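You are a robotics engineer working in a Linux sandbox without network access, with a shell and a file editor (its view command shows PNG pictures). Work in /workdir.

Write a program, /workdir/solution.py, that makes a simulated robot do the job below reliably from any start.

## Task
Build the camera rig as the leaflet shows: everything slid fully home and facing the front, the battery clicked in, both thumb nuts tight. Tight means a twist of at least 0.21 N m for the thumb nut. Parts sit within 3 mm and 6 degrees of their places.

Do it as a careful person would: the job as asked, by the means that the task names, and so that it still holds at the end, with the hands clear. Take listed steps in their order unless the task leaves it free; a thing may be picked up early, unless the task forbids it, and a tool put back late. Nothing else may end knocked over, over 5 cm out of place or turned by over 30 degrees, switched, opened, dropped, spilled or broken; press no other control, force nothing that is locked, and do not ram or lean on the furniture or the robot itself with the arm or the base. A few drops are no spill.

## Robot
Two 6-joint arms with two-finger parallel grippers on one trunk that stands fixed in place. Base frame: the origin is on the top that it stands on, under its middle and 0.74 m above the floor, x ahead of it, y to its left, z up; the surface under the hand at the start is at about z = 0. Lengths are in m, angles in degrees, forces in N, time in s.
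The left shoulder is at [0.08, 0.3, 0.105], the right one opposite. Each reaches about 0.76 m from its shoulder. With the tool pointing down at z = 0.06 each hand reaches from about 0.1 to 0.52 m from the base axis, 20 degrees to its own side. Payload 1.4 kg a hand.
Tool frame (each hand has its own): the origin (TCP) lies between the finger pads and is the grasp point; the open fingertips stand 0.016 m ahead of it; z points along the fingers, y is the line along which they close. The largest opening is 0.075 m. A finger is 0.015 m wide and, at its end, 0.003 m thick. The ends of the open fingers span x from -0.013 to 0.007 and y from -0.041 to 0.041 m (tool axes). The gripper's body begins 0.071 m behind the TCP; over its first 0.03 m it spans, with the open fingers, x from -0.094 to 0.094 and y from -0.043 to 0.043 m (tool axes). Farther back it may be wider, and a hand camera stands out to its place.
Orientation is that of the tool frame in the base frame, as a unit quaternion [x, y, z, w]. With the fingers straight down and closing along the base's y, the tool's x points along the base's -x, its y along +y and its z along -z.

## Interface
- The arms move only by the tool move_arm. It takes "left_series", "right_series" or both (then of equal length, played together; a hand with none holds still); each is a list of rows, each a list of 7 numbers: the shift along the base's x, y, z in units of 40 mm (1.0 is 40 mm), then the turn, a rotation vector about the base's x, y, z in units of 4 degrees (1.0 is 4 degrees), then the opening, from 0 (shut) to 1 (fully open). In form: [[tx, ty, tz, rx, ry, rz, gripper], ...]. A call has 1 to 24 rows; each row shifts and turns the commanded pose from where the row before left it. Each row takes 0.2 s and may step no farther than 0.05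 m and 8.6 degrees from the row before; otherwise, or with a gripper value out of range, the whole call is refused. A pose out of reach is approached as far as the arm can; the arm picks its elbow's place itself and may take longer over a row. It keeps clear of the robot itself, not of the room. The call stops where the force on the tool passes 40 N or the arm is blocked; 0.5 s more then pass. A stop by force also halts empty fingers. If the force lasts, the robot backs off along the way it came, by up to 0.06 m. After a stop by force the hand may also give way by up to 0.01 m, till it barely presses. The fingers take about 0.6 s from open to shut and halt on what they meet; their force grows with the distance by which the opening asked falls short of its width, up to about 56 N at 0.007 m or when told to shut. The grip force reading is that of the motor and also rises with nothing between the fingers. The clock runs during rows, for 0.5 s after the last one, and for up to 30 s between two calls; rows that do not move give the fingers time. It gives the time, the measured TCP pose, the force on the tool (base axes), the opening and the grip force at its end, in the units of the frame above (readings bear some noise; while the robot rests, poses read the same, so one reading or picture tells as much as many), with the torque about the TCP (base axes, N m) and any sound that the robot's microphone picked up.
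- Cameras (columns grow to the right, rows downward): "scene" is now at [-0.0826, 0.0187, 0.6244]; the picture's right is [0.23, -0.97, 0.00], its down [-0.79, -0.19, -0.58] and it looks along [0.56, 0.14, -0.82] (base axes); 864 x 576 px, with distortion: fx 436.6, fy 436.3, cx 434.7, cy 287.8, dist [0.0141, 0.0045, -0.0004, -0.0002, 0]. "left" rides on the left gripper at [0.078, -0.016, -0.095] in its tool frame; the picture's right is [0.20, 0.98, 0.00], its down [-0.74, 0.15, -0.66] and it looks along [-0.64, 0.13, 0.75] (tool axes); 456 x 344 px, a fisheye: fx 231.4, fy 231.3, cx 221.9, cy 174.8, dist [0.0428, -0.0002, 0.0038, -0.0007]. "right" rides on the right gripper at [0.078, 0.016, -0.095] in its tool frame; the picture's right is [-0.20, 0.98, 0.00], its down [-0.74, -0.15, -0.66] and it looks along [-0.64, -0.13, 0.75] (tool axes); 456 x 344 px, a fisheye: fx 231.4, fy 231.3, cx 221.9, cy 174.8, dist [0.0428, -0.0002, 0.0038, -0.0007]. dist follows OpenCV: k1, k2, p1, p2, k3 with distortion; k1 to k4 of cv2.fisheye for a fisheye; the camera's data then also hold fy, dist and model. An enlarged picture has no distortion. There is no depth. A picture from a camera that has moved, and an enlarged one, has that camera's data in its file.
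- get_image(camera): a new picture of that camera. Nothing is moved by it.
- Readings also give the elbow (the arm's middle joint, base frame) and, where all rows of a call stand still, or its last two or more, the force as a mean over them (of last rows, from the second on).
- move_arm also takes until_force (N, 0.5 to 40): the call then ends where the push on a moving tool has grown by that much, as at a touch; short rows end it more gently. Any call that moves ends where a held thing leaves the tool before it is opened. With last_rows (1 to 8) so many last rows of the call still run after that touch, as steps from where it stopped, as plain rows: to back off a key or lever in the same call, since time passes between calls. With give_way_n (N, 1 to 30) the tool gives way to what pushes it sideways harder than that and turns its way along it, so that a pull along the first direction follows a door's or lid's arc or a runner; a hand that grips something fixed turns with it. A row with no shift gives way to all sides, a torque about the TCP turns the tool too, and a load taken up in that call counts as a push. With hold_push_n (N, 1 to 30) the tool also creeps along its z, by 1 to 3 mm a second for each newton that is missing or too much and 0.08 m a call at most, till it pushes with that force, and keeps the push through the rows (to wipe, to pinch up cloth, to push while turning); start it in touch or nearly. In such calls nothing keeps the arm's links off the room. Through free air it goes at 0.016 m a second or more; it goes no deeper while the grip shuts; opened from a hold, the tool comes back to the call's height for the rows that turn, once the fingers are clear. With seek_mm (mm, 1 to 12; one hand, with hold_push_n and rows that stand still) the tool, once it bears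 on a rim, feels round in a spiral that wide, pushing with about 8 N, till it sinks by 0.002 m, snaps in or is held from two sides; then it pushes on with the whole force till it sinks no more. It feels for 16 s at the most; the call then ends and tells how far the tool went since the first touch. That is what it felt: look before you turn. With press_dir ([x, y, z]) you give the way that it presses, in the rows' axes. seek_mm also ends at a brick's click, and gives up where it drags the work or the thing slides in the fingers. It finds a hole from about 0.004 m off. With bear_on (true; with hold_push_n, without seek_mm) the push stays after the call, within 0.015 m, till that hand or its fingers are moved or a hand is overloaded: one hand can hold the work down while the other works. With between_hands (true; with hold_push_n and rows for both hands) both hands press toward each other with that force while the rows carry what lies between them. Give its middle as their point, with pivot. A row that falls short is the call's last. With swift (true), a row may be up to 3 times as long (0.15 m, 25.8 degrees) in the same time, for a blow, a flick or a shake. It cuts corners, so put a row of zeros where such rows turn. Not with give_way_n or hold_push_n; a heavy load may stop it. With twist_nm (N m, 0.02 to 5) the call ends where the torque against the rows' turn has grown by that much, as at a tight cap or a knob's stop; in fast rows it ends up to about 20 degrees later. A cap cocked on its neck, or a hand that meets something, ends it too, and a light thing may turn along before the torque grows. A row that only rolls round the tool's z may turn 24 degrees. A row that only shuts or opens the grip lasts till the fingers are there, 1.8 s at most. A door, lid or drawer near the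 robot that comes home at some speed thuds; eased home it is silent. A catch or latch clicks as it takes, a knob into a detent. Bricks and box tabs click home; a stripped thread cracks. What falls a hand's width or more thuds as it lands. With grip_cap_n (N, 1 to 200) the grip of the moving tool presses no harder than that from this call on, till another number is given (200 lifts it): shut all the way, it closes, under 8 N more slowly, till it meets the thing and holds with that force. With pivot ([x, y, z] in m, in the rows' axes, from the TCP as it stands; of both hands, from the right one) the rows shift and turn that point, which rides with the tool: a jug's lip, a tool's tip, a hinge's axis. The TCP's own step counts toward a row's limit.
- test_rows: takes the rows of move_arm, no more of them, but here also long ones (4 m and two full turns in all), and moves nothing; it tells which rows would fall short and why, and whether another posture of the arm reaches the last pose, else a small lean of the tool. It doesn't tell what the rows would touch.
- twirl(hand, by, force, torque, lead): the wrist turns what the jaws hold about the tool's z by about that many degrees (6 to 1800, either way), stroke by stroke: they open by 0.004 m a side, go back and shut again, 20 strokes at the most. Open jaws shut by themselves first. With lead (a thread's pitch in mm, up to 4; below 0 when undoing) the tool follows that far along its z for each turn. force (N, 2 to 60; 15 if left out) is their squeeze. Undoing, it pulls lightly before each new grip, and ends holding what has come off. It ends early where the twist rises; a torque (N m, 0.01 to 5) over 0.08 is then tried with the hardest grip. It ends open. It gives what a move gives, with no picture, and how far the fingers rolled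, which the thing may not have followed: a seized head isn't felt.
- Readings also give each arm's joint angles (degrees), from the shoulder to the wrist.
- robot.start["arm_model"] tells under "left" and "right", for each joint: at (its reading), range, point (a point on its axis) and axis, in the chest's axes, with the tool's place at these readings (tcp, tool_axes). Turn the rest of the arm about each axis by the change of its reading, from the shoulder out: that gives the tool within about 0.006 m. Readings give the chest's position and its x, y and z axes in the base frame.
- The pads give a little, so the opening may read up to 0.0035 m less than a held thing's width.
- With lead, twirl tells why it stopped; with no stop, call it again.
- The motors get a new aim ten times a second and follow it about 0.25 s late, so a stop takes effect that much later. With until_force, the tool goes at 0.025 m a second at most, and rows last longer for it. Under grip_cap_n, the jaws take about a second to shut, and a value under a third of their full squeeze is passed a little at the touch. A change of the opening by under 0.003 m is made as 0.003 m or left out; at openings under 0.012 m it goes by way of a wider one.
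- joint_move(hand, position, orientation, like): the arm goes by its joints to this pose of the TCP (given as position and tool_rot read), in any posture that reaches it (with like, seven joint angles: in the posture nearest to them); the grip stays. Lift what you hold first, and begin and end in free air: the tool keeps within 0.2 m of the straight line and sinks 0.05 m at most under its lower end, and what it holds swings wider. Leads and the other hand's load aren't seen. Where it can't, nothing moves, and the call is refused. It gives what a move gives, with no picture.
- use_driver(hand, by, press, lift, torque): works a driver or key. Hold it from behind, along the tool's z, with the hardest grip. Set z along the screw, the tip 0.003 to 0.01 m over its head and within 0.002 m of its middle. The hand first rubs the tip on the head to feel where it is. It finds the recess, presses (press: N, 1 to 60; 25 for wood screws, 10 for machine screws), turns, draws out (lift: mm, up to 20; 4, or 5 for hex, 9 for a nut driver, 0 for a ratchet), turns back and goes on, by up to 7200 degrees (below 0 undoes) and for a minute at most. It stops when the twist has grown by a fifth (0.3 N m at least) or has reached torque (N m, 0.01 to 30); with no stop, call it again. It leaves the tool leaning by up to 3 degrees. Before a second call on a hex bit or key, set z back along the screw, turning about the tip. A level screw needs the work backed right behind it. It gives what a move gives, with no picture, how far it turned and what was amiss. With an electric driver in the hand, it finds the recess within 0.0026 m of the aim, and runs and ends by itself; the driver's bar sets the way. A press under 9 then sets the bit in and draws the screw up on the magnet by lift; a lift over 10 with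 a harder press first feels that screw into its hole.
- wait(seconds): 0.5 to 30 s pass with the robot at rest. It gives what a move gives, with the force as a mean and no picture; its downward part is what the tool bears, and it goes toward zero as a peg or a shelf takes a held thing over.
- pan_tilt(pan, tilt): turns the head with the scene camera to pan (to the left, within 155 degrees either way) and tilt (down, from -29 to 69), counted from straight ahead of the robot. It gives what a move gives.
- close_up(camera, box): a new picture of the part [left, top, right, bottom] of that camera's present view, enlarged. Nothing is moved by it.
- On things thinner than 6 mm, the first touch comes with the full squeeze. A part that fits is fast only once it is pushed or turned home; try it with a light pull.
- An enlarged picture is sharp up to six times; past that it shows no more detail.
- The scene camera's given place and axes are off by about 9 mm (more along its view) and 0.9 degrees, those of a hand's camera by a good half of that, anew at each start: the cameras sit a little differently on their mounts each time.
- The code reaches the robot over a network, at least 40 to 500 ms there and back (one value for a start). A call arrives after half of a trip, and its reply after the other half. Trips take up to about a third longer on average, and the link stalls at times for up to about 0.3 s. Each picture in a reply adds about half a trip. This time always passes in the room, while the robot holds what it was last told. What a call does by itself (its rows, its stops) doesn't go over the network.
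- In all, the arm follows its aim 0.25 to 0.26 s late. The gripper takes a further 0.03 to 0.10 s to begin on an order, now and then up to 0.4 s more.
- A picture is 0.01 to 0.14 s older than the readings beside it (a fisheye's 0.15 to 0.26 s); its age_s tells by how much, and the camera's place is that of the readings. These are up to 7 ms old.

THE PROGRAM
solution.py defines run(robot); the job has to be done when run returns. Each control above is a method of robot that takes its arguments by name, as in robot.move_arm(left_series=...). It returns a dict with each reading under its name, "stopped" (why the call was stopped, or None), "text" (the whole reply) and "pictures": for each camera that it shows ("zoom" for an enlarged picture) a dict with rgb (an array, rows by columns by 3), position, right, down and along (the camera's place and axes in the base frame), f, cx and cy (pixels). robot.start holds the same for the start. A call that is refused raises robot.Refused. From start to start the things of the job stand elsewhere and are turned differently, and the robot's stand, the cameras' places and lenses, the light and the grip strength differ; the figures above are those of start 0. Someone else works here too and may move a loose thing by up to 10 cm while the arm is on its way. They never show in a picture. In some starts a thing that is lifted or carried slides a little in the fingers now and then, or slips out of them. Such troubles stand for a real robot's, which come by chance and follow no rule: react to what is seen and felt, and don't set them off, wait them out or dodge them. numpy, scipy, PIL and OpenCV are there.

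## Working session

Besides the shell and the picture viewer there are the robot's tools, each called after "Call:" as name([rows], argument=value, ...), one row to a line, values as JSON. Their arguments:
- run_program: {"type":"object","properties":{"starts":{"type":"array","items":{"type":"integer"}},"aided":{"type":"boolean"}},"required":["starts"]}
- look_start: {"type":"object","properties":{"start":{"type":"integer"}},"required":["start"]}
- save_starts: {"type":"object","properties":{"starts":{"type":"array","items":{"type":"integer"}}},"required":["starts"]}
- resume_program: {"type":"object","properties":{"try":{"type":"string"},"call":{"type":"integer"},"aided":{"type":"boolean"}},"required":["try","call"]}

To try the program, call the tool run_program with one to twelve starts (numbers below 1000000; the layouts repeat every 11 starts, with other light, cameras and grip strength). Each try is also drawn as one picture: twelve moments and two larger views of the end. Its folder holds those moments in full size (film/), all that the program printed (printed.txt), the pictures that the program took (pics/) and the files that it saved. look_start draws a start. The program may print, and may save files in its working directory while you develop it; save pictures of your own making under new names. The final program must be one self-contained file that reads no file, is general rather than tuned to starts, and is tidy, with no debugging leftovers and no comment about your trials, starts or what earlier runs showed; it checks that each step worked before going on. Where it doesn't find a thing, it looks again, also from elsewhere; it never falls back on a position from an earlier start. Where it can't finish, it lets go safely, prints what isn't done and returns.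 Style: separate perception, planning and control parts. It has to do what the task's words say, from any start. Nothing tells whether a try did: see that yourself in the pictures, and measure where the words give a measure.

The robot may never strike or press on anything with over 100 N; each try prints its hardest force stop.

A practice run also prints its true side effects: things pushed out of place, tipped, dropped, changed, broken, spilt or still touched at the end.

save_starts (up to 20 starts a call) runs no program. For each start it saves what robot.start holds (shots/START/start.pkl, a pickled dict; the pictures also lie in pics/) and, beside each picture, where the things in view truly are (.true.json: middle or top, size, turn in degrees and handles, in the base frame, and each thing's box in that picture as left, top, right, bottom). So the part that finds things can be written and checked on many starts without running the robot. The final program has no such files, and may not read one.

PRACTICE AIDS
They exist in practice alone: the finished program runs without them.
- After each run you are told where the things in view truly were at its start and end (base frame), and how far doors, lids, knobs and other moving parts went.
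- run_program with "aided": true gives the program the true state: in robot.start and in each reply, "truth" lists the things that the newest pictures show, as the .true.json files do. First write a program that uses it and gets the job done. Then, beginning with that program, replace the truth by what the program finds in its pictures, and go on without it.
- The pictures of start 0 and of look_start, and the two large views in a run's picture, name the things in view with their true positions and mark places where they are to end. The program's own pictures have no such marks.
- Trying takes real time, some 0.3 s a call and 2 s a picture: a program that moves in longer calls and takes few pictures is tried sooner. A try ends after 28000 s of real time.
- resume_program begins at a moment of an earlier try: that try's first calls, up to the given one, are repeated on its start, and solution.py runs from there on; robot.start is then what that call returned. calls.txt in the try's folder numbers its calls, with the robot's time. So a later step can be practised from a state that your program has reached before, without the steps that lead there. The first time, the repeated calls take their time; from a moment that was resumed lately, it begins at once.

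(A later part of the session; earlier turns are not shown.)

Call:
run_program(starts=[209,210,211,212,213,214,215,216,217,218,219], aided=true)

```text
start 209: the program ran to its end; ended at 1954 s after 1108 calls; force stops 0; side effects: none; picture: runs/091_start209/film.png
truly, at the start (base frame, m): rig stand middle [0.434, 0.018, 0.082], turned -137.0 degrees; compact camera middle [0.584, 0.206, 0.035], turned 171.0 degrees; lens hood middle [0.675, 0.124, 0.025], turned -105.0 degrees; wooden grip middle [0.452, 0.317, 0.048], turned -145.0 degrees; wooden grip middle [0.341, -0.185, 0.048], turned -126.0 degrees; top bar middle [0.207, 0.221, 0.009], turned -118.0 degrees; camera light middle [0.25, -0.198, 0.03], turned 55.0 degrees; colour filter middle [0.278, 0.066, 0.034], turned -164.0 degrees; shotgun microphone middle [0.19, -0.059, 0.024], turned 45.0 degrees; foam windshield middle [0.115, 0.043, 0.015], turned 119.0 degrees; camera battery middle [0.435, 0.208, 0.022], turned -126.0 degrees; thumb nut middle [0.359, 0.131, 0.008], turned -115.0 degrees; thumb nut middle [0.284, -0.093, 0.008], turned 44.0 degrees; filter holder middle [0.278, 0.066, 0.011], turned -164.0 degrees; rig leaflet middle [0.575, -0.151, 0.273], turned -135.0 degrees
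truly, at the end (base frame, m): rig stand middle [0.434, 0.019, 0.082], turned -137.0 degrees; compact camera middle [0.426, 0.028, 0.075], turned -137.0 degrees; lens hood middle [0.402, 0.054, 0.079], turned -137.0 degrees; wooden grip middle [0.514, 0.086, 0.087], turned 108.0 degrees; wooden grip middle [0.36, -0.056, 0.087], turned -91.0 degrees; top bar middle [0.43, 0.023, 0.144], turned -137.0 degrees; camera light middle [0.47, 0.046, 0.177], turned -137.0 degrees; colour filter middle [0.465, 0.052, 0.195], turned -137.0 degrees; shotgun microphone middle [0.4, -0.012, 0.171], turned -137.0 degrees; foam windshield middle [0.381, 0.009, 0.18], turned -137.0 degrees; camera battery middle [0.417, -0.004, 0.104], turned -137.0 degrees; thumb nut middle [0.514, 0.087, 0.154], turned -56.0 degrees; thumb nut middle [0.36, -0.057, 0.154], turned 43.0 degrees
Setback: the windshield does not go on.
The rig is built.

start 210: the program ran to its end; ended at 2160 s after 1162 calls; force stops 1, the hardest at 40 N; side effects: none; picture: runs/091_start210/film.png
truly, at the start (base frame, m): rig stand middle [0.434, 0.107, 0.082], turned -89.0 degrees; compact camera middle [0.443, 0.304, 0.035], turned -90.0 degrees; lens hood middle [0.281, 0.376, 0.025], turned -179.0 degrees; wooden grip middle [0.364, 0.281, 0.048], turned 25.0 degrees; wooden grip middle [0.341, -0.148, 0.048], turned 138.0 degrees; top bar middle [0.178, 0.175, 0.009], turned 81.0 degrees; camera light middle [0.272, 0.057, 0.03], turned 13.0 degrees; colour filter middle [0.482, -0.116, 0.034], turned -58.0 degrees; shotgun microphone middle [0.647, -0.177, 0.024], turned 125.0 degrees; foam windshield middle [0.257, -0.21, 0.015], turned -166.0 degrees; camera battery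 middle [0.283, 0.26, 0.008], turned -106.0 degrees; thumb nut middle [0.309, 0.121, 0.008], turned 74.0 degrees; thumb nut middle [0.281, -0.037, 0.008], turned -3.0 degrees; filter holder middle [0.482, -0.116, 0.011], turned -58.0 degrees; rig leaflet middle [0.664, 0.1, 0.273], turned -90.0 degrees
truly, at the end (base frame, m): rig stand middle [0.434, 0.107, 0.082], turned -89.0 degrees; compact camera middle [0.422, 0.106, 0.075], turned -89.0 degrees; lens hood middle [0.386, 0.105, 0.079], turned -89.0 degrees; wooden grip middle [0.437, 0.211, 0.087], turned -42.0 degrees; wooden grip middle [0.44, 0.002, 0.087], turned -154.0 degrees; top bar middle [0.427, 0.107, 0.144], turned -89.0 degrees; camera light middle [0.436, 0.152, 0.177], turned -89.0 degrees; colour filter middle [0.429, 0.151, 0.195], turned -89.0 degrees; shotgun microphone middle [0.433, 0.062, 0.171], turned -89.0 degrees; foam windshield middle [0.405, 0.062, 0.18], turned -89.0 degrees; camera battery middle [0.439, 0.079, 0.104], turned 91.0 degrees; thumb nut middle [0.437, 0.212, 0.154], turned 103.0 degrees; thumb nut middle [0.44, 0.002, 0.154], turned 30.0 degrees
Setback: the battery has moved too far in the fingers.
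Setback: the battery is not where it was.
The rig is built.

start 211: the program ran to its end; ended at 2556 s after 1221 calls; force stops 1, the hardest at 40 N; side effects: none; picture: runs/091_start211/film.png
truly, at the start (base frame, m): rig stand middle [0.484, 0.168, 0.082], turned -136.0 degrees; compact camera middle [0.674, 0.258, 0.035], turned -133.0 degrees; lens hood middle [0.695, 0.393, 0.025], turned -16.0 degrees; wooden grip middle [0.749, 0.328, 0.048], turned 103.0 degrees; wooden grip middle [0.354, -0.066, 0.048], turned 129.0 degrees; top bar middle [0.357, 0.458, 0.009], turned 8.0 degrees; camera light middle [0.322, -0.178, 0.03], turned 55.0 degrees; colour filter middle [0.336, 0.025, 0.034], turned -167.0 degrees; shotgun microphone middle [0.26, 0.101, 0.024], turned 151.0 degrees; foam windshield middle [0.205, -0.097, 0.015], turned -175.0 degrees; camera battery middle [0.581, 0.338, 0.008], turned 73.0 degrees; thumb nut middle [0.465, 0.344, 0.008], turned -112.0 degrees; thumb nut middle [0.384, 0.261, 0.008], turned -61.0 degrees; filter holder middle [0.336, 0.024, 0.011], turned -167.0 degrees; rig leaflet middle [0.646, -0.01, 0.273], turned -135.0 degrees
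truly, at the end (base frame, m): rig stand middle [0.484, 0.168, 0.082], turned -137.0 degrees; compact camera middle [0.475, 0.177, 0.075], turned -137.0 degrees; lens hood middle [0.451, 0.203, 0.079], turned -137.0 degrees; wooden grip middle [0.564, 0.237, 0.087], turned 62.0 degrees; wooden grip middle [0.411, 0.092, 0.087], turned -163.0 degrees; top bar middle [0.478, 0.172, 0.144], turned -137.0 degrees; camera light middle [0.518, 0.196, 0.177], turned -138.0 degrees; colour filter middle [0.513, 0.201, 0.195], turned -138.0 degrees; shotgun microphone middle [0.449, 0.138, 0.171], turned -140.0 degrees; foam windshield middle [0.431, 0.16, 0.18], turned -140.0 degrees; camera battery middle [0.467, 0.145, 0.104], turned 43.0 degrees; thumb nut middle [0.563, 0.237, 0.154], turned -113.0 degrees; thumb nut middle [0.411, 0.092, 0.154], turned -94.0 degrees
Setback: the battery is not where it was.
Setback: there is no free way for the left arm.
Setback: there is no free way for the left arm.
Setback: the windshield does not go on.
The rig is built.

start 212: the program ran to its end; ended at 9260 s after 5713 calls; force stops 1, the hardest at 40 N; side effects: none; picture: runs/091_start212/film.png
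truly, at the start (base frame, m): rig stand middle [0.455, 0.049, 0.082], turned -136.0 degrees; compact camera middle [0.61, 0.232, 0.035], turned -101.0 degrees; lens hood middle [0.729, 0.278, 0.025], turned -5.0 degrees; wooden grip middle [0.819, 0.283, 0.048], turned 62.0 degrees; wooden grip middle [0.272, -0.206, 0.048], turned 15.0 degrees; top bar middle [0.356, 0.287, 0.009], turned 74.0 degrees; camera light middle [0.177, -0.149, 0.03], turned 114.0 degrees; colour filter middle [0.231, -0.03, 0.034], turned -109.0 degrees; shotgun microphone middle [0.232, 0.108, 0.024], turned 37.0 degrees; foam windshield middle [0.135, -0.009, 0.015], turned 165.0 degrees; camera battery middle [0.483, 0.233, 0.022], turned -111.0 degrees; thumb nut middle [0.429, 0.18, 0.008], turned -147.0 degrees; thumb nut middle [0.296, 0.044, 0.008], turned 104.0 degrees; filter holder middle [0.231, -0.03, 0.011], turned -109.0 degrees; rig leaflet middle [0.611, -0.116, 0.273], turned -135.0 degrees
truly, at the end (base frame, m): rig stand middle [0.466, 0.069, 0.082], turned -141.0 degrees; compact camera middle [0.459, 0.079, 0.075], turned -141.0 degrees; lens hood middle [0.435, 0.109, 0.079], turned -142.0 degrees; wooden grip middle [0.388, -0.001, 0.088], turned -22.0 degrees; wooden grip middle [0.551, 0.132, 0.087], turned 82.0 degrees; top bar middle [0.463, 0.075, 0.144], turned -141.0 degrees; camera light middle [0.177, -0.149, 0.03], turned 114.0 degrees; colour filter middle [0.231, -0.03, 0.034], turned -109.0 degrees; shotgun microphone middle [0.232, 0.108, 0.024], turned 37.0 degrees; foam windshield middle [0.135, -0.009, 0.015], turned 165.0 degrees; camera battery middle [0.448, 0.049, 0.104], turned -141.0 degrees; thumb nut middle [0.551, 0.132, 0.154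], turned 81.0 degrees; thumb nut middle [0.296, 0.044, 0.008], turned 104.0 degrees
Setback: the grip has moved too far in the fingers.
Setback: the left nut does not get tight.
Setback: the left nut does not get tight.
Setback: the fingers have missed the nut.
Setback: the left nut does not get tight.
Setback: the fingers have missed the nut.
Setback: the fingers have missed the nut.
Setback: the left arm has met something.
Setback: the nut has slipped.
Not done: left nut, right nut, light, microphone, filter, windshield.

start 213: the program ran to its end; ended at 2616 s after 1294 calls; force stops 0; side effects: none; picture: runs/091_start213/film.png
truly, at the start (base frame, m): rig stand middle [0.432, 0.2, 0.082], turned -134.0 degrees; compact camera middle [0.617, 0.34, 0.035], turned -119.0 degrees; lens hood middle [0.425, 0.496, 0.025], turned 114.0 degrees; wooden grip middle [0.736, 0.306, 0.048], turned -111.0 degrees; wooden grip middle [0.176, 0.167, 0.048], turned 128.0 degrees; top bar middle [0.24, 0.41, 0.009], turned -180.0 degrees; camera light middle [0.239, -0.104, 0.03], turned 117.0 degrees; colour filter middle [0.255, 0.081, 0.034], turned -149.0 degrees; shotgun microphone middle [0.379, -0.191, 0.024], turned -177.0 degrees; foam windshield middle [0.198, 0.001, 0.015], turned 136.0 degrees; camera battery middle [0.491, 0.397, 0.008], turned 104.0 degrees; thumb nut middle [0.363, 0.296, 0.008], turned -140.0 degrees; thumb nut middle [0.277, 0.192, 0.008], turned -134.0 degrees; rig leaflet middle [0.611, 0.026, 0.273], turned -135.0 degrees; filter holder middle [0.255, 0.081, 0.011], turned -149.0 degrees
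truly, at the end (base frame, m): rig stand middle [0.432, 0.2, 0.082], turned -134.0 degrees; compact camera middle [0.423, 0.208, 0.075], turned -134.0 degrees; lens hood middle [0.398, 0.233, 0.079], turned -134.0 degrees; wooden grip middle [0.509, 0.272, 0.087], turned -129.0 degrees; wooden grip middle [0.362, 0.121, 0.087], turned 69.0 degrees; top bar middle [0.428, 0.204, 0.144], turned -134.0 degrees; camera light middle [0.467, 0.229, 0.177], turned -135.0 degrees; colour filter middle [0.461, 0.234, 0.195], turned -135.0 degrees; shotgun microphone middle [0.4, 0.168, 0.171], turned -135.0 degrees; foam windshield middle [0.38, 0.188, 0.18], turned -134.0 degrees; camera battery middle [0.416, 0.176, 0.104], turned 46.0 degrees; thumb nut middle [0.509, 0.272, 0.154], turned -147.0 degrees; thumb nut middle [0.362, 0.121, 0.154], turned 40.0 degrees
Setback: the battery has slipped.
Setback: the bar has slipped.
The rig is built.

start 214: the program ran to its end; ended at 2040 s after 1150 calls; force stops 1, the hardest at 40 N; side effects: none; picture: runs/091_start214/film.png
truly, at the start (base frame, m): rig stand middle [0.425, 0.3, 0.082], turned -90.0 degrees; compact camera middle [0.453, 0.545, 0.035], turned -3.0 degrees; lens hood middle [0.278, 0.607, 0.025], turned -20.0 degrees; wooden grip middle [0.181, 0.18, 0.048], turned 27.0 degrees; top bar middle [0.202, 0.373, 0.009], turned -82.0 degrees; camera light middle [0.465, 0.039, 0.03], turned 14.0 degrees; colour filter middle [0.382, 0.075, 0.034], turned -85.0 degrees; shotgun microphone middle [0.317, 0.048, 0.024], turned 13.0 degrees; foam windshield middle [0.483, -0.107, 0.015], turned 158.0 degrees; camera battery middle [0.356, 0.533, 0.008], turned 6.0 degrees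; thumb nut middle [0.411, 0.463, 0.008], turned -126.0 degrees; thumb nut middle [0.292, 0.268, 0.008], turned 46.0 degrees; filter holder middle [0.382, 0.075, 0.011], turned -85.0 degrees
truly, at the end (base frame, m): rig stand middle [0.424, 0.3, 0.082], turned -90.0 degrees; compact camera middle [0.413, 0.301, 0.075], turned -90.0 degrees; lens hood middle [0.376, 0.3, 0.079], turned -90.0 degrees; wooden grip middle [0.429, 0.405, 0.087], turned -36.0 degrees; wooden grip middle [0.43, 0.195, 0.087], turned 14.0 degrees; top bar middle [0.418, 0.301, 0.144], turned -90.0 degrees; camera light middle [0.428, 0.346, 0.177], turned -90.0 degrees; colour filter middle [0.42, 0.346, 0.195], turned -90.0 degrees; shotgun microphone middle [0.423, 0.256, 0.171], turned -93.0 degrees; foam windshield middle [0.395, 0.258, 0.18], turned -93.0 degrees; camera battery middle [0.43, 0.273, 0.104], turned 91.0 degrees; thumb nut middle [0.429, 0.405, 0.154], turned -31.0 degrees; thumb nut middle [0.43, 0.195, 0.154], turned -92.0 degrees
Setback: the grip is not to be seen in the fingers.
Setback: the grip does not stand as it was put down.
Setback: there is no free way for the left arm.
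Setback: the windshield does not sit as it should.
The rig is built.

start 215: the program ran to its end; ended at 1921 s after 1102 calls; force stops 1, the hardest at 40 N; side effects: none; picture: runs/091_start215/film.png
truly, at the start (base frame, m): rig stand middle [0.407, 0.159, 0.082], turned -135.0 degrees; compact camera middle [0.553, 0.317, 0.035], turned -166.0 degrees; lens hood middle [0.528, 0.456, 0.025], turned 108.0 degrees; wooden grip middle [0.693, 0.392, 0.048], turned 50.0 degrees; wooden grip middle [0.16, -0.058, 0.048], turned 81.0 degrees; top bar middle [0.268, 0.426, 0.009], turned -127.0 degrees; camera light middle [0.09, -0.102, 0.03], turned -56.0 degrees; colour filter middle [0.243, 0.019, 0.034], turned -123.0 degrees; shotgun microphone middle [0.264, -0.097, 0.024], turned -170.0 degrees; foam windshield middle [0.105, 0.153, 0.015], turned -17.0 degrees; camera battery middle [0.422, 0.411, 0.008], turned 123.0 degrees; thumb nut middle [0.343, 0.273, 0.008], turned -114.0 degrees; thumb nut middle [0.245, 0.145, 0.008], turned -112.0 degrees; filter holder middle [0.243, 0.019, 0.011], turned -123.0 degrees; rig leaflet middle [0.575, -0.01, 0.273], turned -135.0 degrees
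truly, at the end (base frame, m): rig stand middle [0.406, 0.16, 0.082], turned -136.0 degrees; compact camera middle [0.397, 0.168, 0.075], turned -136.0 degrees; lens hood middle [0.372, 0.194, 0.079], turned -136.0 degrees; wooden grip middle [0.484, 0.23, 0.087], turned -39.0 degrees; wooden grip middle [0.333, 0.083, 0.087], turned 73.0 degrees; top bar middle [0.402, 0.165, 0.144], turned -136.0 degrees; camera light middle [0.441, 0.189, 0.177], turned -136.0 degrees; colour filter middle [0.437, 0.195, 0.195], turned -136.0 degrees; shotgun microphone middle [0.373, 0.129, 0.171], turned -136.0 degrees; foam windshield middle [0.353, 0.149, 0.18], turned -135.0 degrees; camera battery middle [0.389, 0.136, 0.104], turned 44.0 degrees; thumb nut middle [0.484, 0.23, 0.154], turned 126.0 degrees; thumb nut middle [0.334, 0.083, 0.154], turned 123.0 degrees
Setback: the battery is not where it was.
The rig is built.

start 216: the program ran to its end; ended at 2306 s after 1193 calls; force stops 0; side effects: none; picture: runs/091_start216/film.png
truly, at the start (base frame, m): rig stand middle [0.537, 0.11, 0.082], turned -142.0 degrees; compact camera middle [0.647, 0.291, 0.035], turned -131.0 degrees; lens hood middle [0.745, 0.374, 0.025], turned 4.0 degrees; wooden grip middle [0.626, 0.391, 0.048], turned -84.0 degrees; wooden grip middle [0.371, -0.278, 0.048], turned 128.0 degrees; top bar middle [0.341, 0.271, 0.009], turned 31.0 degrees; camera light middle [0.129, -0.133, 0.03], turned 24.0 degrees; colour filter middle [0.369, -0.058, 0.034], turned -116.0 degrees; shotgun microphone middle [0.271, -0.132, 0.024], turned -129.0 degrees; foam windshield middle [0.21, 0.102, 0.015], turned -19.0 degrees; camera battery middle [0.558, 0.358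, 0.008], turned -6.0 degrees; thumb nut middle [0.459, 0.246, 0.008], turned -62.0 degrees; thumb nut middle [0.389, 0.138, 0.008], turned 114.0 degrees; filter holder middle [0.369, -0.058, 0.011], turned -116.0 degrees; rig leaflet middle [0.681, -0.045, 0.273], turned -135.0 degrees
truly, at the end (base frame, m): rig stand middle [0.536, 0.111, 0.082], turned -142.0 degrees; compact camera middle [0.529, 0.12, 0.075], turned -142.0 degrees; lens hood middle [0.507, 0.149, 0.079], turned -142.0 degrees; wooden grip middle [0.622, 0.172, 0.087], turned -160.0 degrees; wooden grip middle [0.457, 0.043, 0.087], turned 57.0 degrees; top bar middle [0.533, 0.116, 0.144], turned -142.0 degrees; camera light middle [0.574, 0.136, 0.177], turned -141.0 degrees; colour filter middle [0.569, 0.142, 0.195], turned -141.0 degrees; shotgun microphone middle [0.501, 0.085, 0.171], turned -143.0 degrees; foam windshield middle [0.484, 0.107, 0.18], turned -143.0 degrees; camera battery middle [0.518, 0.09, 0.104], turned 38.0 degrees; thumb nut middle [0.622, 0.172, 0.154], turned -30.0 degrees; thumb nut middle [0.457, 0.042, 0.154], turned -8.0 degrees
Setback: the fingers do not get to the camera.
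Setback: the nut is not where it was.
The rig is built.

start 217: the program ran to its end; ended at 1846 s after 1068 calls; force stops 1, the hardest at 40 N; side effects: none; picture: runs/091_start217/film.png
truly, at the start (base frame, m): rig stand middle [0.446, -0.181, 0.082], turned -40.0 degrees; compact camera middle [0.28, -0.008, 0.035], turned -20.0 degrees; lens hood middle [0.126, 0.071, 0.025], turned -43.0 degrees; wooden grip middle [0.107, -0.121, 0.048], turned 58.0 degrees; wooden grip middle [0.609, -0.248, 0.048], turned -140.0 degrees; top bar middle [0.233, -0.294, 0.009], turned -51.0 degrees; camera light middle [0.717, -0.523, 0.03], turned 125.0 degrees; colour filter middle [0.602, -0.354, 0.034], turned -58.0 degrees; shotgun microphone middle [0.642, -0.46, 0.024], turned -108.0 degrees; foam windshield middle [0.359, -0.436, 0.015], turned 124.0 degrees; camera battery middle [0.229, -0.11, 0.008], turned -20.0 degrees; thumb nut middle [0.324, -0.251, 0.008], turned -9.0 degrees; thumb nut middle [0.423, -0.349, 0.008], turned -30.0 degrees; rig leaflet middle [0.611, -0.029, 0.273], turned -45.0 degrees
truly, at the end (base frame, m): rig stand middle [0.446, -0.18, 0.082], turned -40.0 degrees; compact camera middle [0.438, -0.189, 0.075], turned -40.0 degrees; lens hood middle [0.415, -0.217, 0.079], turned -40.0 degrees; wooden grip middle [0.368, -0.109, 0.087], turned 65.0 degrees; wooden grip middle [0.53, -0.244, 0.087], turned 169.0 degrees; top bar middle [0.441, -0.185, 0.144], turned -40.0 degrees; camera light middle [0.414, -0.148, 0.177], turned -40.0 degrees; colour filter middle [0.409, -0.153, 0.195], turned -40.0 degrees; shotgun microphone middle [0.479, -0.21, 0.171], turned -40.0 degrees; foam windshield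 middle [0.461, -0.231, 0.18], turned -40.0 degrees; camera battery middle [0.47, -0.194, 0.104], turned 140.0 degrees; thumb nut middle [0.368, -0.109, 0.154], turned -44.0 degrees; thumb nut middle [0.529, -0.244, 0.154], turned -77.0 degrees
The rig is built.

start 218: the program ran to its end; ended at 2843 s after 1230 calls; force stops 1, the hardest at 40 N; side effects: none; picture: runs/091_start218/film.png
truly, at the start (base frame, m): rig stand middle [0.397, 0.092, 0.082], turned -133.0 degrees; compact camera middle [0.572, 0.258, 0.035], turned -150.0 degrees; lens hood middle [0.717, 0.306, 0.025], turned -55.0 degrees; wooden grip middle [0.711, 0.232, 0.048], turned 6.0 degrees; wooden grip middle [0.217, -0.159, 0.048], turned 76.0 degrees; top bar middle [0.298, 0.388, 0.009], turned -136.0 degrees; camera light middle [0.116, -0.125, 0.03], turned -169.0 degrees; colour filter middle [0.216, -0.034, 0.034], turned -131.0 degrees; shotgun microphone middle [0.021, -0.186, 0.024], turned 134.0 degrees; foam windshield middle [0.208, 0.216, 0.015], turned -60.0 degrees; camera battery middle [0.351, 0.227, 0.022], turned -129.0 degrees; thumb nut middle [0.389, 0.302, 0.008], turned -10.0 degrees; thumb nut middle [0.246, 0.135, 0.008], turned -4.0 degrees; filter holder middle [0.216, -0.034, 0.011], turned -131.0 degrees; rig leaflet middle [0.575, -0.08, 0.273], turned -135.0 degrees
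truly, at the end (base frame, m): rig stand middle [0.397, 0.093, 0.082], turned -133.0 degrees; compact camera middle [0.389, 0.101, 0.075], turned -133.0 degrees; lens hood middle [0.362, 0.126, 0.079], turned -133.0 degrees; wooden grip middle [0.328, 0.013, 0.087], turned 175.0 degrees; wooden grip middle [0.472, 0.166, 0.087], turned 162.0 degrees; top bar middle [0.392, 0.097, 0.144], turned -133.0 degrees; camera light middle [0.43, 0.123, 0.177], turned -133.0 degrees; colour filter middle [0.425, 0.128, 0.195], turned -133.0 degrees; shotgun microphone middle [0.364, 0.061, 0.171], turned -134.0 degrees; foam windshield middle [0.344, 0.081, 0.18], turned -134.0 degrees; camera battery middle [0.382, 0.069, 0.104], turned -133.0 degrees; thumb nut middle [0.473, 0.166, 0.154], turned -35.0 degrees; thumb nut middle [0.328, 0.013, 0.154], turned -20.0 degrees
Setback: the grip is not where it was.
Setback: the grip has slipped.
Setback: the microphone is not where it was.
The rig is built.

start 219: the program ran to its end; ended at 2260 s after 1281 calls; force stops 1, the hardest at 40 N; side effects: none; picture: runs/091_start219/film.png
truly, at the start (base frame, m): rig stand middle [0.434, 0.051, 0.082], turned -135.0 degrees; compact camera middle [0.622, 0.208, 0.035], turned 98.0 degrees; lens hood middle [0.594, 0.375, 0.025], turned -90.0 degrees; wooden grip middle [0.669, 0.323, 0.048], turned -17.0 degrees; wooden grip middle [0.13, -0.126, 0.048], turned 172.0 degrees; top bar middle [0.288, 0.246, 0.009], turned -123.0 degrees; camera light middle [0.352, -0.315, 0.03], turned 88.0 degrees; colour filter middle [0.284, -0.068, 0.034], turned -125.0 degrees; shotgun microphone middle [0.29, -0.175, 0.024], turned -71.0 degrees; foam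 windshield middle [0.151, 0.074, 0.015], turned 152.0 degrees; camera battery middle [0.52, 0.337, 0.008], turned -171.0 degrees; thumb nut middle [0.42, 0.217, 0.008], turned 100.0 degrees; thumb nut middle [0.275, 0.084, 0.008], turned -160.0 degrees; filter holder middle [0.284, -0.068, 0.011], turned -125.0 degrees; rig leaflet middle [0.611, -0.116, 0.273], turned -135.0 degrees
truly, at the end (base frame, m): rig stand middle [0.434, 0.051, 0.082], turned -135.0 degrees; compact camera middle [0.425, 0.059, 0.075], turned -135.0 degrees; lens hood middle [0.4, 0.084, 0.079], turned -135.0 degrees; wooden grip middle [0.511, 0.122, 0.087], turned -40.0 degrees; wooden grip middle [0.364, -0.028, 0.087], turned 86.0 degrees; top bar middle [0.429, 0.055, 0.144], turned -135.0 degrees; camera light middle [0.468, 0.08, 0.177], turned -135.0 degrees; colour filter middle [0.464, 0.085, 0.195], turned -135.0 degrees; shotgun microphone middle [0.401, 0.019, 0.171], turned -135.0 degrees; foam windshield middle [0.381, 0.039, 0.18], turned -135.0 degrees; camera battery middle [0.418, 0.027, 0.104], turned 45.0 degrees; thumb nut middle [0.511, 0.122, 0.154], turned 116.0 degrees; thumb nut middle [0.364, -0.027, 0.154], turned -169.0 degrees
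Setback: the battery does not go in.
Setback: the battery does not go in.
The rig is built.
```

```bash
cd /workdir && cp clean_v1.py solution.py && cmp solution.py runs/089_start197/solution.py && echo "solution.py = file of run 089" && for d in runs/091_*; do [ $d = runs/091_start212 ] && continue; echo "== ${d#runs/091_}"; grep -E "NUT|RIPPLE|EMPTY|DIAG" $d/log.txt | awk '/NUT/{a[++n]=$3" "$4} /EMPTY/{e=$3" "$4" "$5" "$6" "$7} /RIPPLE/{s=""; for(i=(n>3?n-2:1);i<=n;i++) s=s" ["a[i]"]"; m=0; lo=9; for(i=3;i<=20;i++){if($i>m)m=$i; if(i>8&&$i<lo)lo=$i}; print "  last",s," empty",e," slow stroke: peak",m,"low",lo," yaw after",$(NF-1); n=0} /DIAG/{print}'; done
```

```text
solution.py = file of run 089
== start209
  last  [0.00 (18.0,] [0.52 (-53.0,] [0.45 (-54.0,]  empty 0.06 0.08 0.12 0.05 0.06  slow stroke: peak 0.77 low 0.30  yaw after (-56.0,
  last  [0.06 (109.0,] [0.28 (47.0,] [0.31 (46.0,]  empty 0.05 0.06 0.04 0.01 0.05  slow stroke: peak 0.75 low 0.28  yaw after (44.0,
== start210
  last  [0.03 (151.0,] [0.58 (107.0,] [0.60 (106.0,]  empty 0.09 0.04 0.11 0.07 0.01  slow stroke: peak 0.78 low 0.33  yaw after (103.0,
  last  [0.24 (35.0,] [0.30 (34.0,] [0.28 (33.0,]  empty 0.08 0.06 0.05 0.06 0.05  slow stroke: peak 0.76 low 0.28  yaw after (31.0,
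== start211
  last  [0.16 (-109.0,] [0.31 (-110.0,] [0.28 (-111.0,]  empty 0.11 0.11 0.07 0.07 0.10  slow stroke: peak 0.64 low 0.23  yaw after (-113.0,
  last  [0.24 (-90.0,] [0.31 (-91.0,] [0.32 (-92.0,]  empty 0.05 0.07 0.06 0.06 0.04  slow stroke: peak 0.65 low 0.26  yaw after (-93.0,
== start213
  last  [0.19 (-146.0,] [0.35 (-147.0,] [0.26 (-147.0,]  empty 0.06 0.06 0.07 0.06 0.05  slow stroke: peak 0.64 low 0.23  yaw after (-148.0,
  last  [0.05 (163.0,] [0.26 (87.0,] [0.37 (43.0,]  empty 0.04 0.06 0.06 0.07 0.10  slow stroke: peak 0.70 low 0.22  yaw after (44.0,
== start214
  last  [0.05 (49.0,] [0.49 (-27.0,] [0.44 (-28.0,]  empty 0.08 0.07 0.06 0.06 0.05  slow stroke: peak 0.74 low 0.22  yaw after (-31.0,
  last  [0.02 (-26.0,] [0.50 (-84.0,] [0.30 (-90.0,]  empty 0.08 0.09 0.09 0.07 0.08  slow stroke: peak 0.68 low 0.19  yaw after (-92.0,
== start215
  last  [0.14 (155.0,] [0.52 (131.0,] [0.52 (130.0,]  empty 0.08 0.08 0.06 0.08 0.06  slow stroke: peak 0.66 low 0.19  yaw after (127.0,
  last  [0.02 (-149.0,] [0.48 (128.0,] [0.44 (126.0,]  empty 0.06 0.01 0.06 0.07 0.08  slow stroke: peak 0.72 low 0.19  yaw after (124.0,
== start216
  last  [0.03 (16.0,] [0.57 (-24.0,] [0.30 (-28.0,]  empty 0.13 0.08 0.07 0.03 0.07  slow stroke: peak 0.67 low 0.21  yaw after (-30.0,
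  last  [0.25 (-4.0,] [0.32 (-5.0,] [0.29 (-6.0,]  empty 0.10 0.08 0.07 0.03 0.08  slow stroke: peak 0.61 low 0.17  yaw after (-7.0,
== start217
  last  [0.01 (41.0,] [0.44 (-40.0,] [0.52 (-41.0,]  empty 0.08 0.03 0.08 0.07 0.09  slow stroke: peak 0.79 low 0.26  yaw after (-44.0,
  last  [-0.01 (-23.0,] [0.26 (-73.0,] [0.32 (-74.0,]  empty 0.10 0.07 0.08 0.06 0.01  slow stroke: peak 0.75 low 0.29  yaw after (-77.0,
== start218
  last  [0.09 (-4.0,] [0.36 (-31.0,] [0.36 (-32.0,]  empty 0.10 0.08 0.03 0.05 0.04  slow stroke: peak 0.60 low 0.18  yaw after (-35.0,
  last  [0.23 (-14.0,] [0.30 (-15.0,] [0.30 (-16.0,]  empty 0.12 0.08 0.08 0.06 0.06  slow stroke: peak 0.58 low 0.23  yaw after (-19.0,
== start219
  last  [0.10 (161.0,] [0.44 (119.0,] [0.36 (118.0,]  empty 0.11 0.06 0.06 0.07 0.06  slow stroke: peak 0.54 low 0.17  yaw after (116.0,
  last  [0.20 (-165.0,] [0.27 (-166.0,] [0.31 (-167.0,]  empty 0.06 0.09 0.02 0.06 0.06  slow stroke: peak 0.61 low 0.20  yaw after (-168.0,
```

```bash
cd /workdir && f=runs/091_start212/log.txt; grep -E "TROUBLE|=====|plan_stroke|sight left nut|FINISHED" $f | awk '$1>400' | cut -c1-150 | head -40; echo; grep -E "twist|NUT|RIPPLE|EMPTY" $f | head -95 | awk '/twist/{printf "%s(h%s w%s)", $3,$5,$7} /NUT/{printf "%s ", $4} /RIPPLE|EMPTY/{print; }' | cut -c1-2200
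```

```text
440 ===== left nut cpu 59 00:01:33
481   sight left nut True short 8.7 beside 1.0 turn 0.5
481   plan_stroke ('left', 45, 102)
754   sight left nut True short 1.5 beside 0.1 turn 2.3
754 TROUBLE the left nut does not get tight
754 ===== left nut cpu 69 00:17:39
754   plan_stroke ('left', 45, 24)
2768   sight left nut True short -0.1 beside 1.0 turn 1.0
2768 TROUBLE the left nut does not get tight
2768 ===== left nut cpu 93 01:11:16
2768   plan_stroke ('left', 40, 24)
2863 TROUBLE the fingers have missed the nut
2863 ===== left nut cpu 95 01:14:40
2866   plan_stroke ('left', 40, 24)
4969   sight left nut True short -0.8 beside 1.4 turn 0.5
4969 TROUBLE the left nut does not get tight
4969 ===== left nut cpu 114 02:01:31
4969   plan_stroke ('left', 45, 36)
5619 TROUBLE the fingers have missed the nut
5619 ===== left nut cpu 122 02:22:05
5622   plan_stroke ('left', 45, 24)
5686 TROUBLE the fingers have missed the nut
5686 ===== left nut cpu 123 02:24:00
5706 TROUBLE the left arm has met something
5706 ===== left nut cpu 125 02:24:34
5710 TROUBLE the nut has slipped
5713 FINISHED ['camera', 'battery', 'hood', 'left grip', 'right grip', 'top bar'] cpu 126 02:24:50

0.11(h8.5 w46.0)0.04(h8.4 w26.1)0.11(h8.1 w26.7)0.12(h7.7 w26.2)0.15(h7.2 w26.6)0.11(h6.9 w26.6)0.13(h6.5 w26.1)0.14(h6.2 w26.7)0.08(h5.8 w26.2)0.07(h5.4 w26.6)0.09(h5.0 w26.6)0.10(h4.7 w26.1)0.08(h4.3 w26.8)0.20(h4.0 w26.1)0.10(h3.6 w26.6)(-124.0, 0.11(h3.3 w26.6)(134.0, 0.12(h2.9 w26.1)(32.0, 0.13(h2.5 w26.7)(-69.0, 0.14(h2.2 w26.1)(-172.0, 0.07(h1.7 w26.6)(86.0, 0.15(h1.4 w26.6)(-17.0, 0.08(h1.0 w26.2)(-118.0, 0.36(h0.6 w26.0)(-172.0, 0.31(h0.3 w26.0)(-174.0, 0.30(h0.0 w26.0)(-175.0, 0.17(h0.3 w26.0)(-176.0, 0.29(h0.0 w26.1)(-176.0, 0.32(h0.0 w26.2)(-177.0, 0.27(h0.3 w26.2)(-177.0, 0.32(h0.0 w26.2)(-178.0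, 0.18(h0.0 w26.2)(-178.0, 0.19(h0.3 w26.2)(-179.0, 0.23(h0.0 w26.2)(-179.0, 0.16(h0.0 w26.2)(-180.0, 0.26(h0.4 w26.4)(180.0, 0.12(h0.0 w26.4)(180.0, 0.21(h0.0 w26.4)(179.0, 0.33(h0.3 w26.6)(179.0, 0.33(h0.0 w26.6)(178.0, 0.30(h0.0 w26.6)(178.0, 0.30(h0.3 w26.6)(177.0, 0.34(h0.0 w26.6)(177.0, 0.33(h0.0 w26.6)(177.0, 0.31(h0.4 w26.6)(176.0, 0.07(h1.1 w45.6)0.43(h0.7 w26.1)0.49(h0.6 w26.0)778    EMPTY 0.12 0.06 | w  (176.0, 154.0)
0.49(h0.5 w26.0)789    EMPTY 0.13 0.04 | w  (176.0, 154.0)
0.44(h0.5 w26.0)801    EMPTY 0.10 0.07 | w  (176.0, 154.0)
0.47(h0.4 w26.0)812    EMPTY 0.11 0.12 | w  (176.0, 154.0)
0.45(h0.3 w26.0)823    EMPTY 0.07 0.05 | w  (175.0, 154.0)
0.45(h0.5 w26.0)835    EMPTY 0.12 0.08 | w  (175.0, 154.0)
0.43(h0.4 w26.1)846    EMPTY 0.05 0.11 | w  (175.0, 154.0)
0.44(h0.3 w26.0)857    EMPTY 0.15 0.08 | w  (175.0, 154.0)
0.45(h0.4 w26.0)869    EMPTY 0.11 0.07 | w  (175.0, 154.0)
0.44(h0.4 w26.0)
```

```bash
cd /workdir && cmp solution.py runs/089_start197/solution.py && echo "identical to the tested file" && python3 -m py_compile solution.py && echo compiles && wc -l solution.py && grep -nE "open\(|pickle|truth|np\.load|imread|imwrite" solution.py | head
```

```text
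identical to the tested file
compiles
3904 solution.py
2923:    def open(self, opening):
3209:        self.drivers[arm].open(opening)
3261:            driver.open(arm.width + 0.016)
3633:        driver.open(WIDEST)
3686:            self.driver.open(STROKE_OPENING)
```

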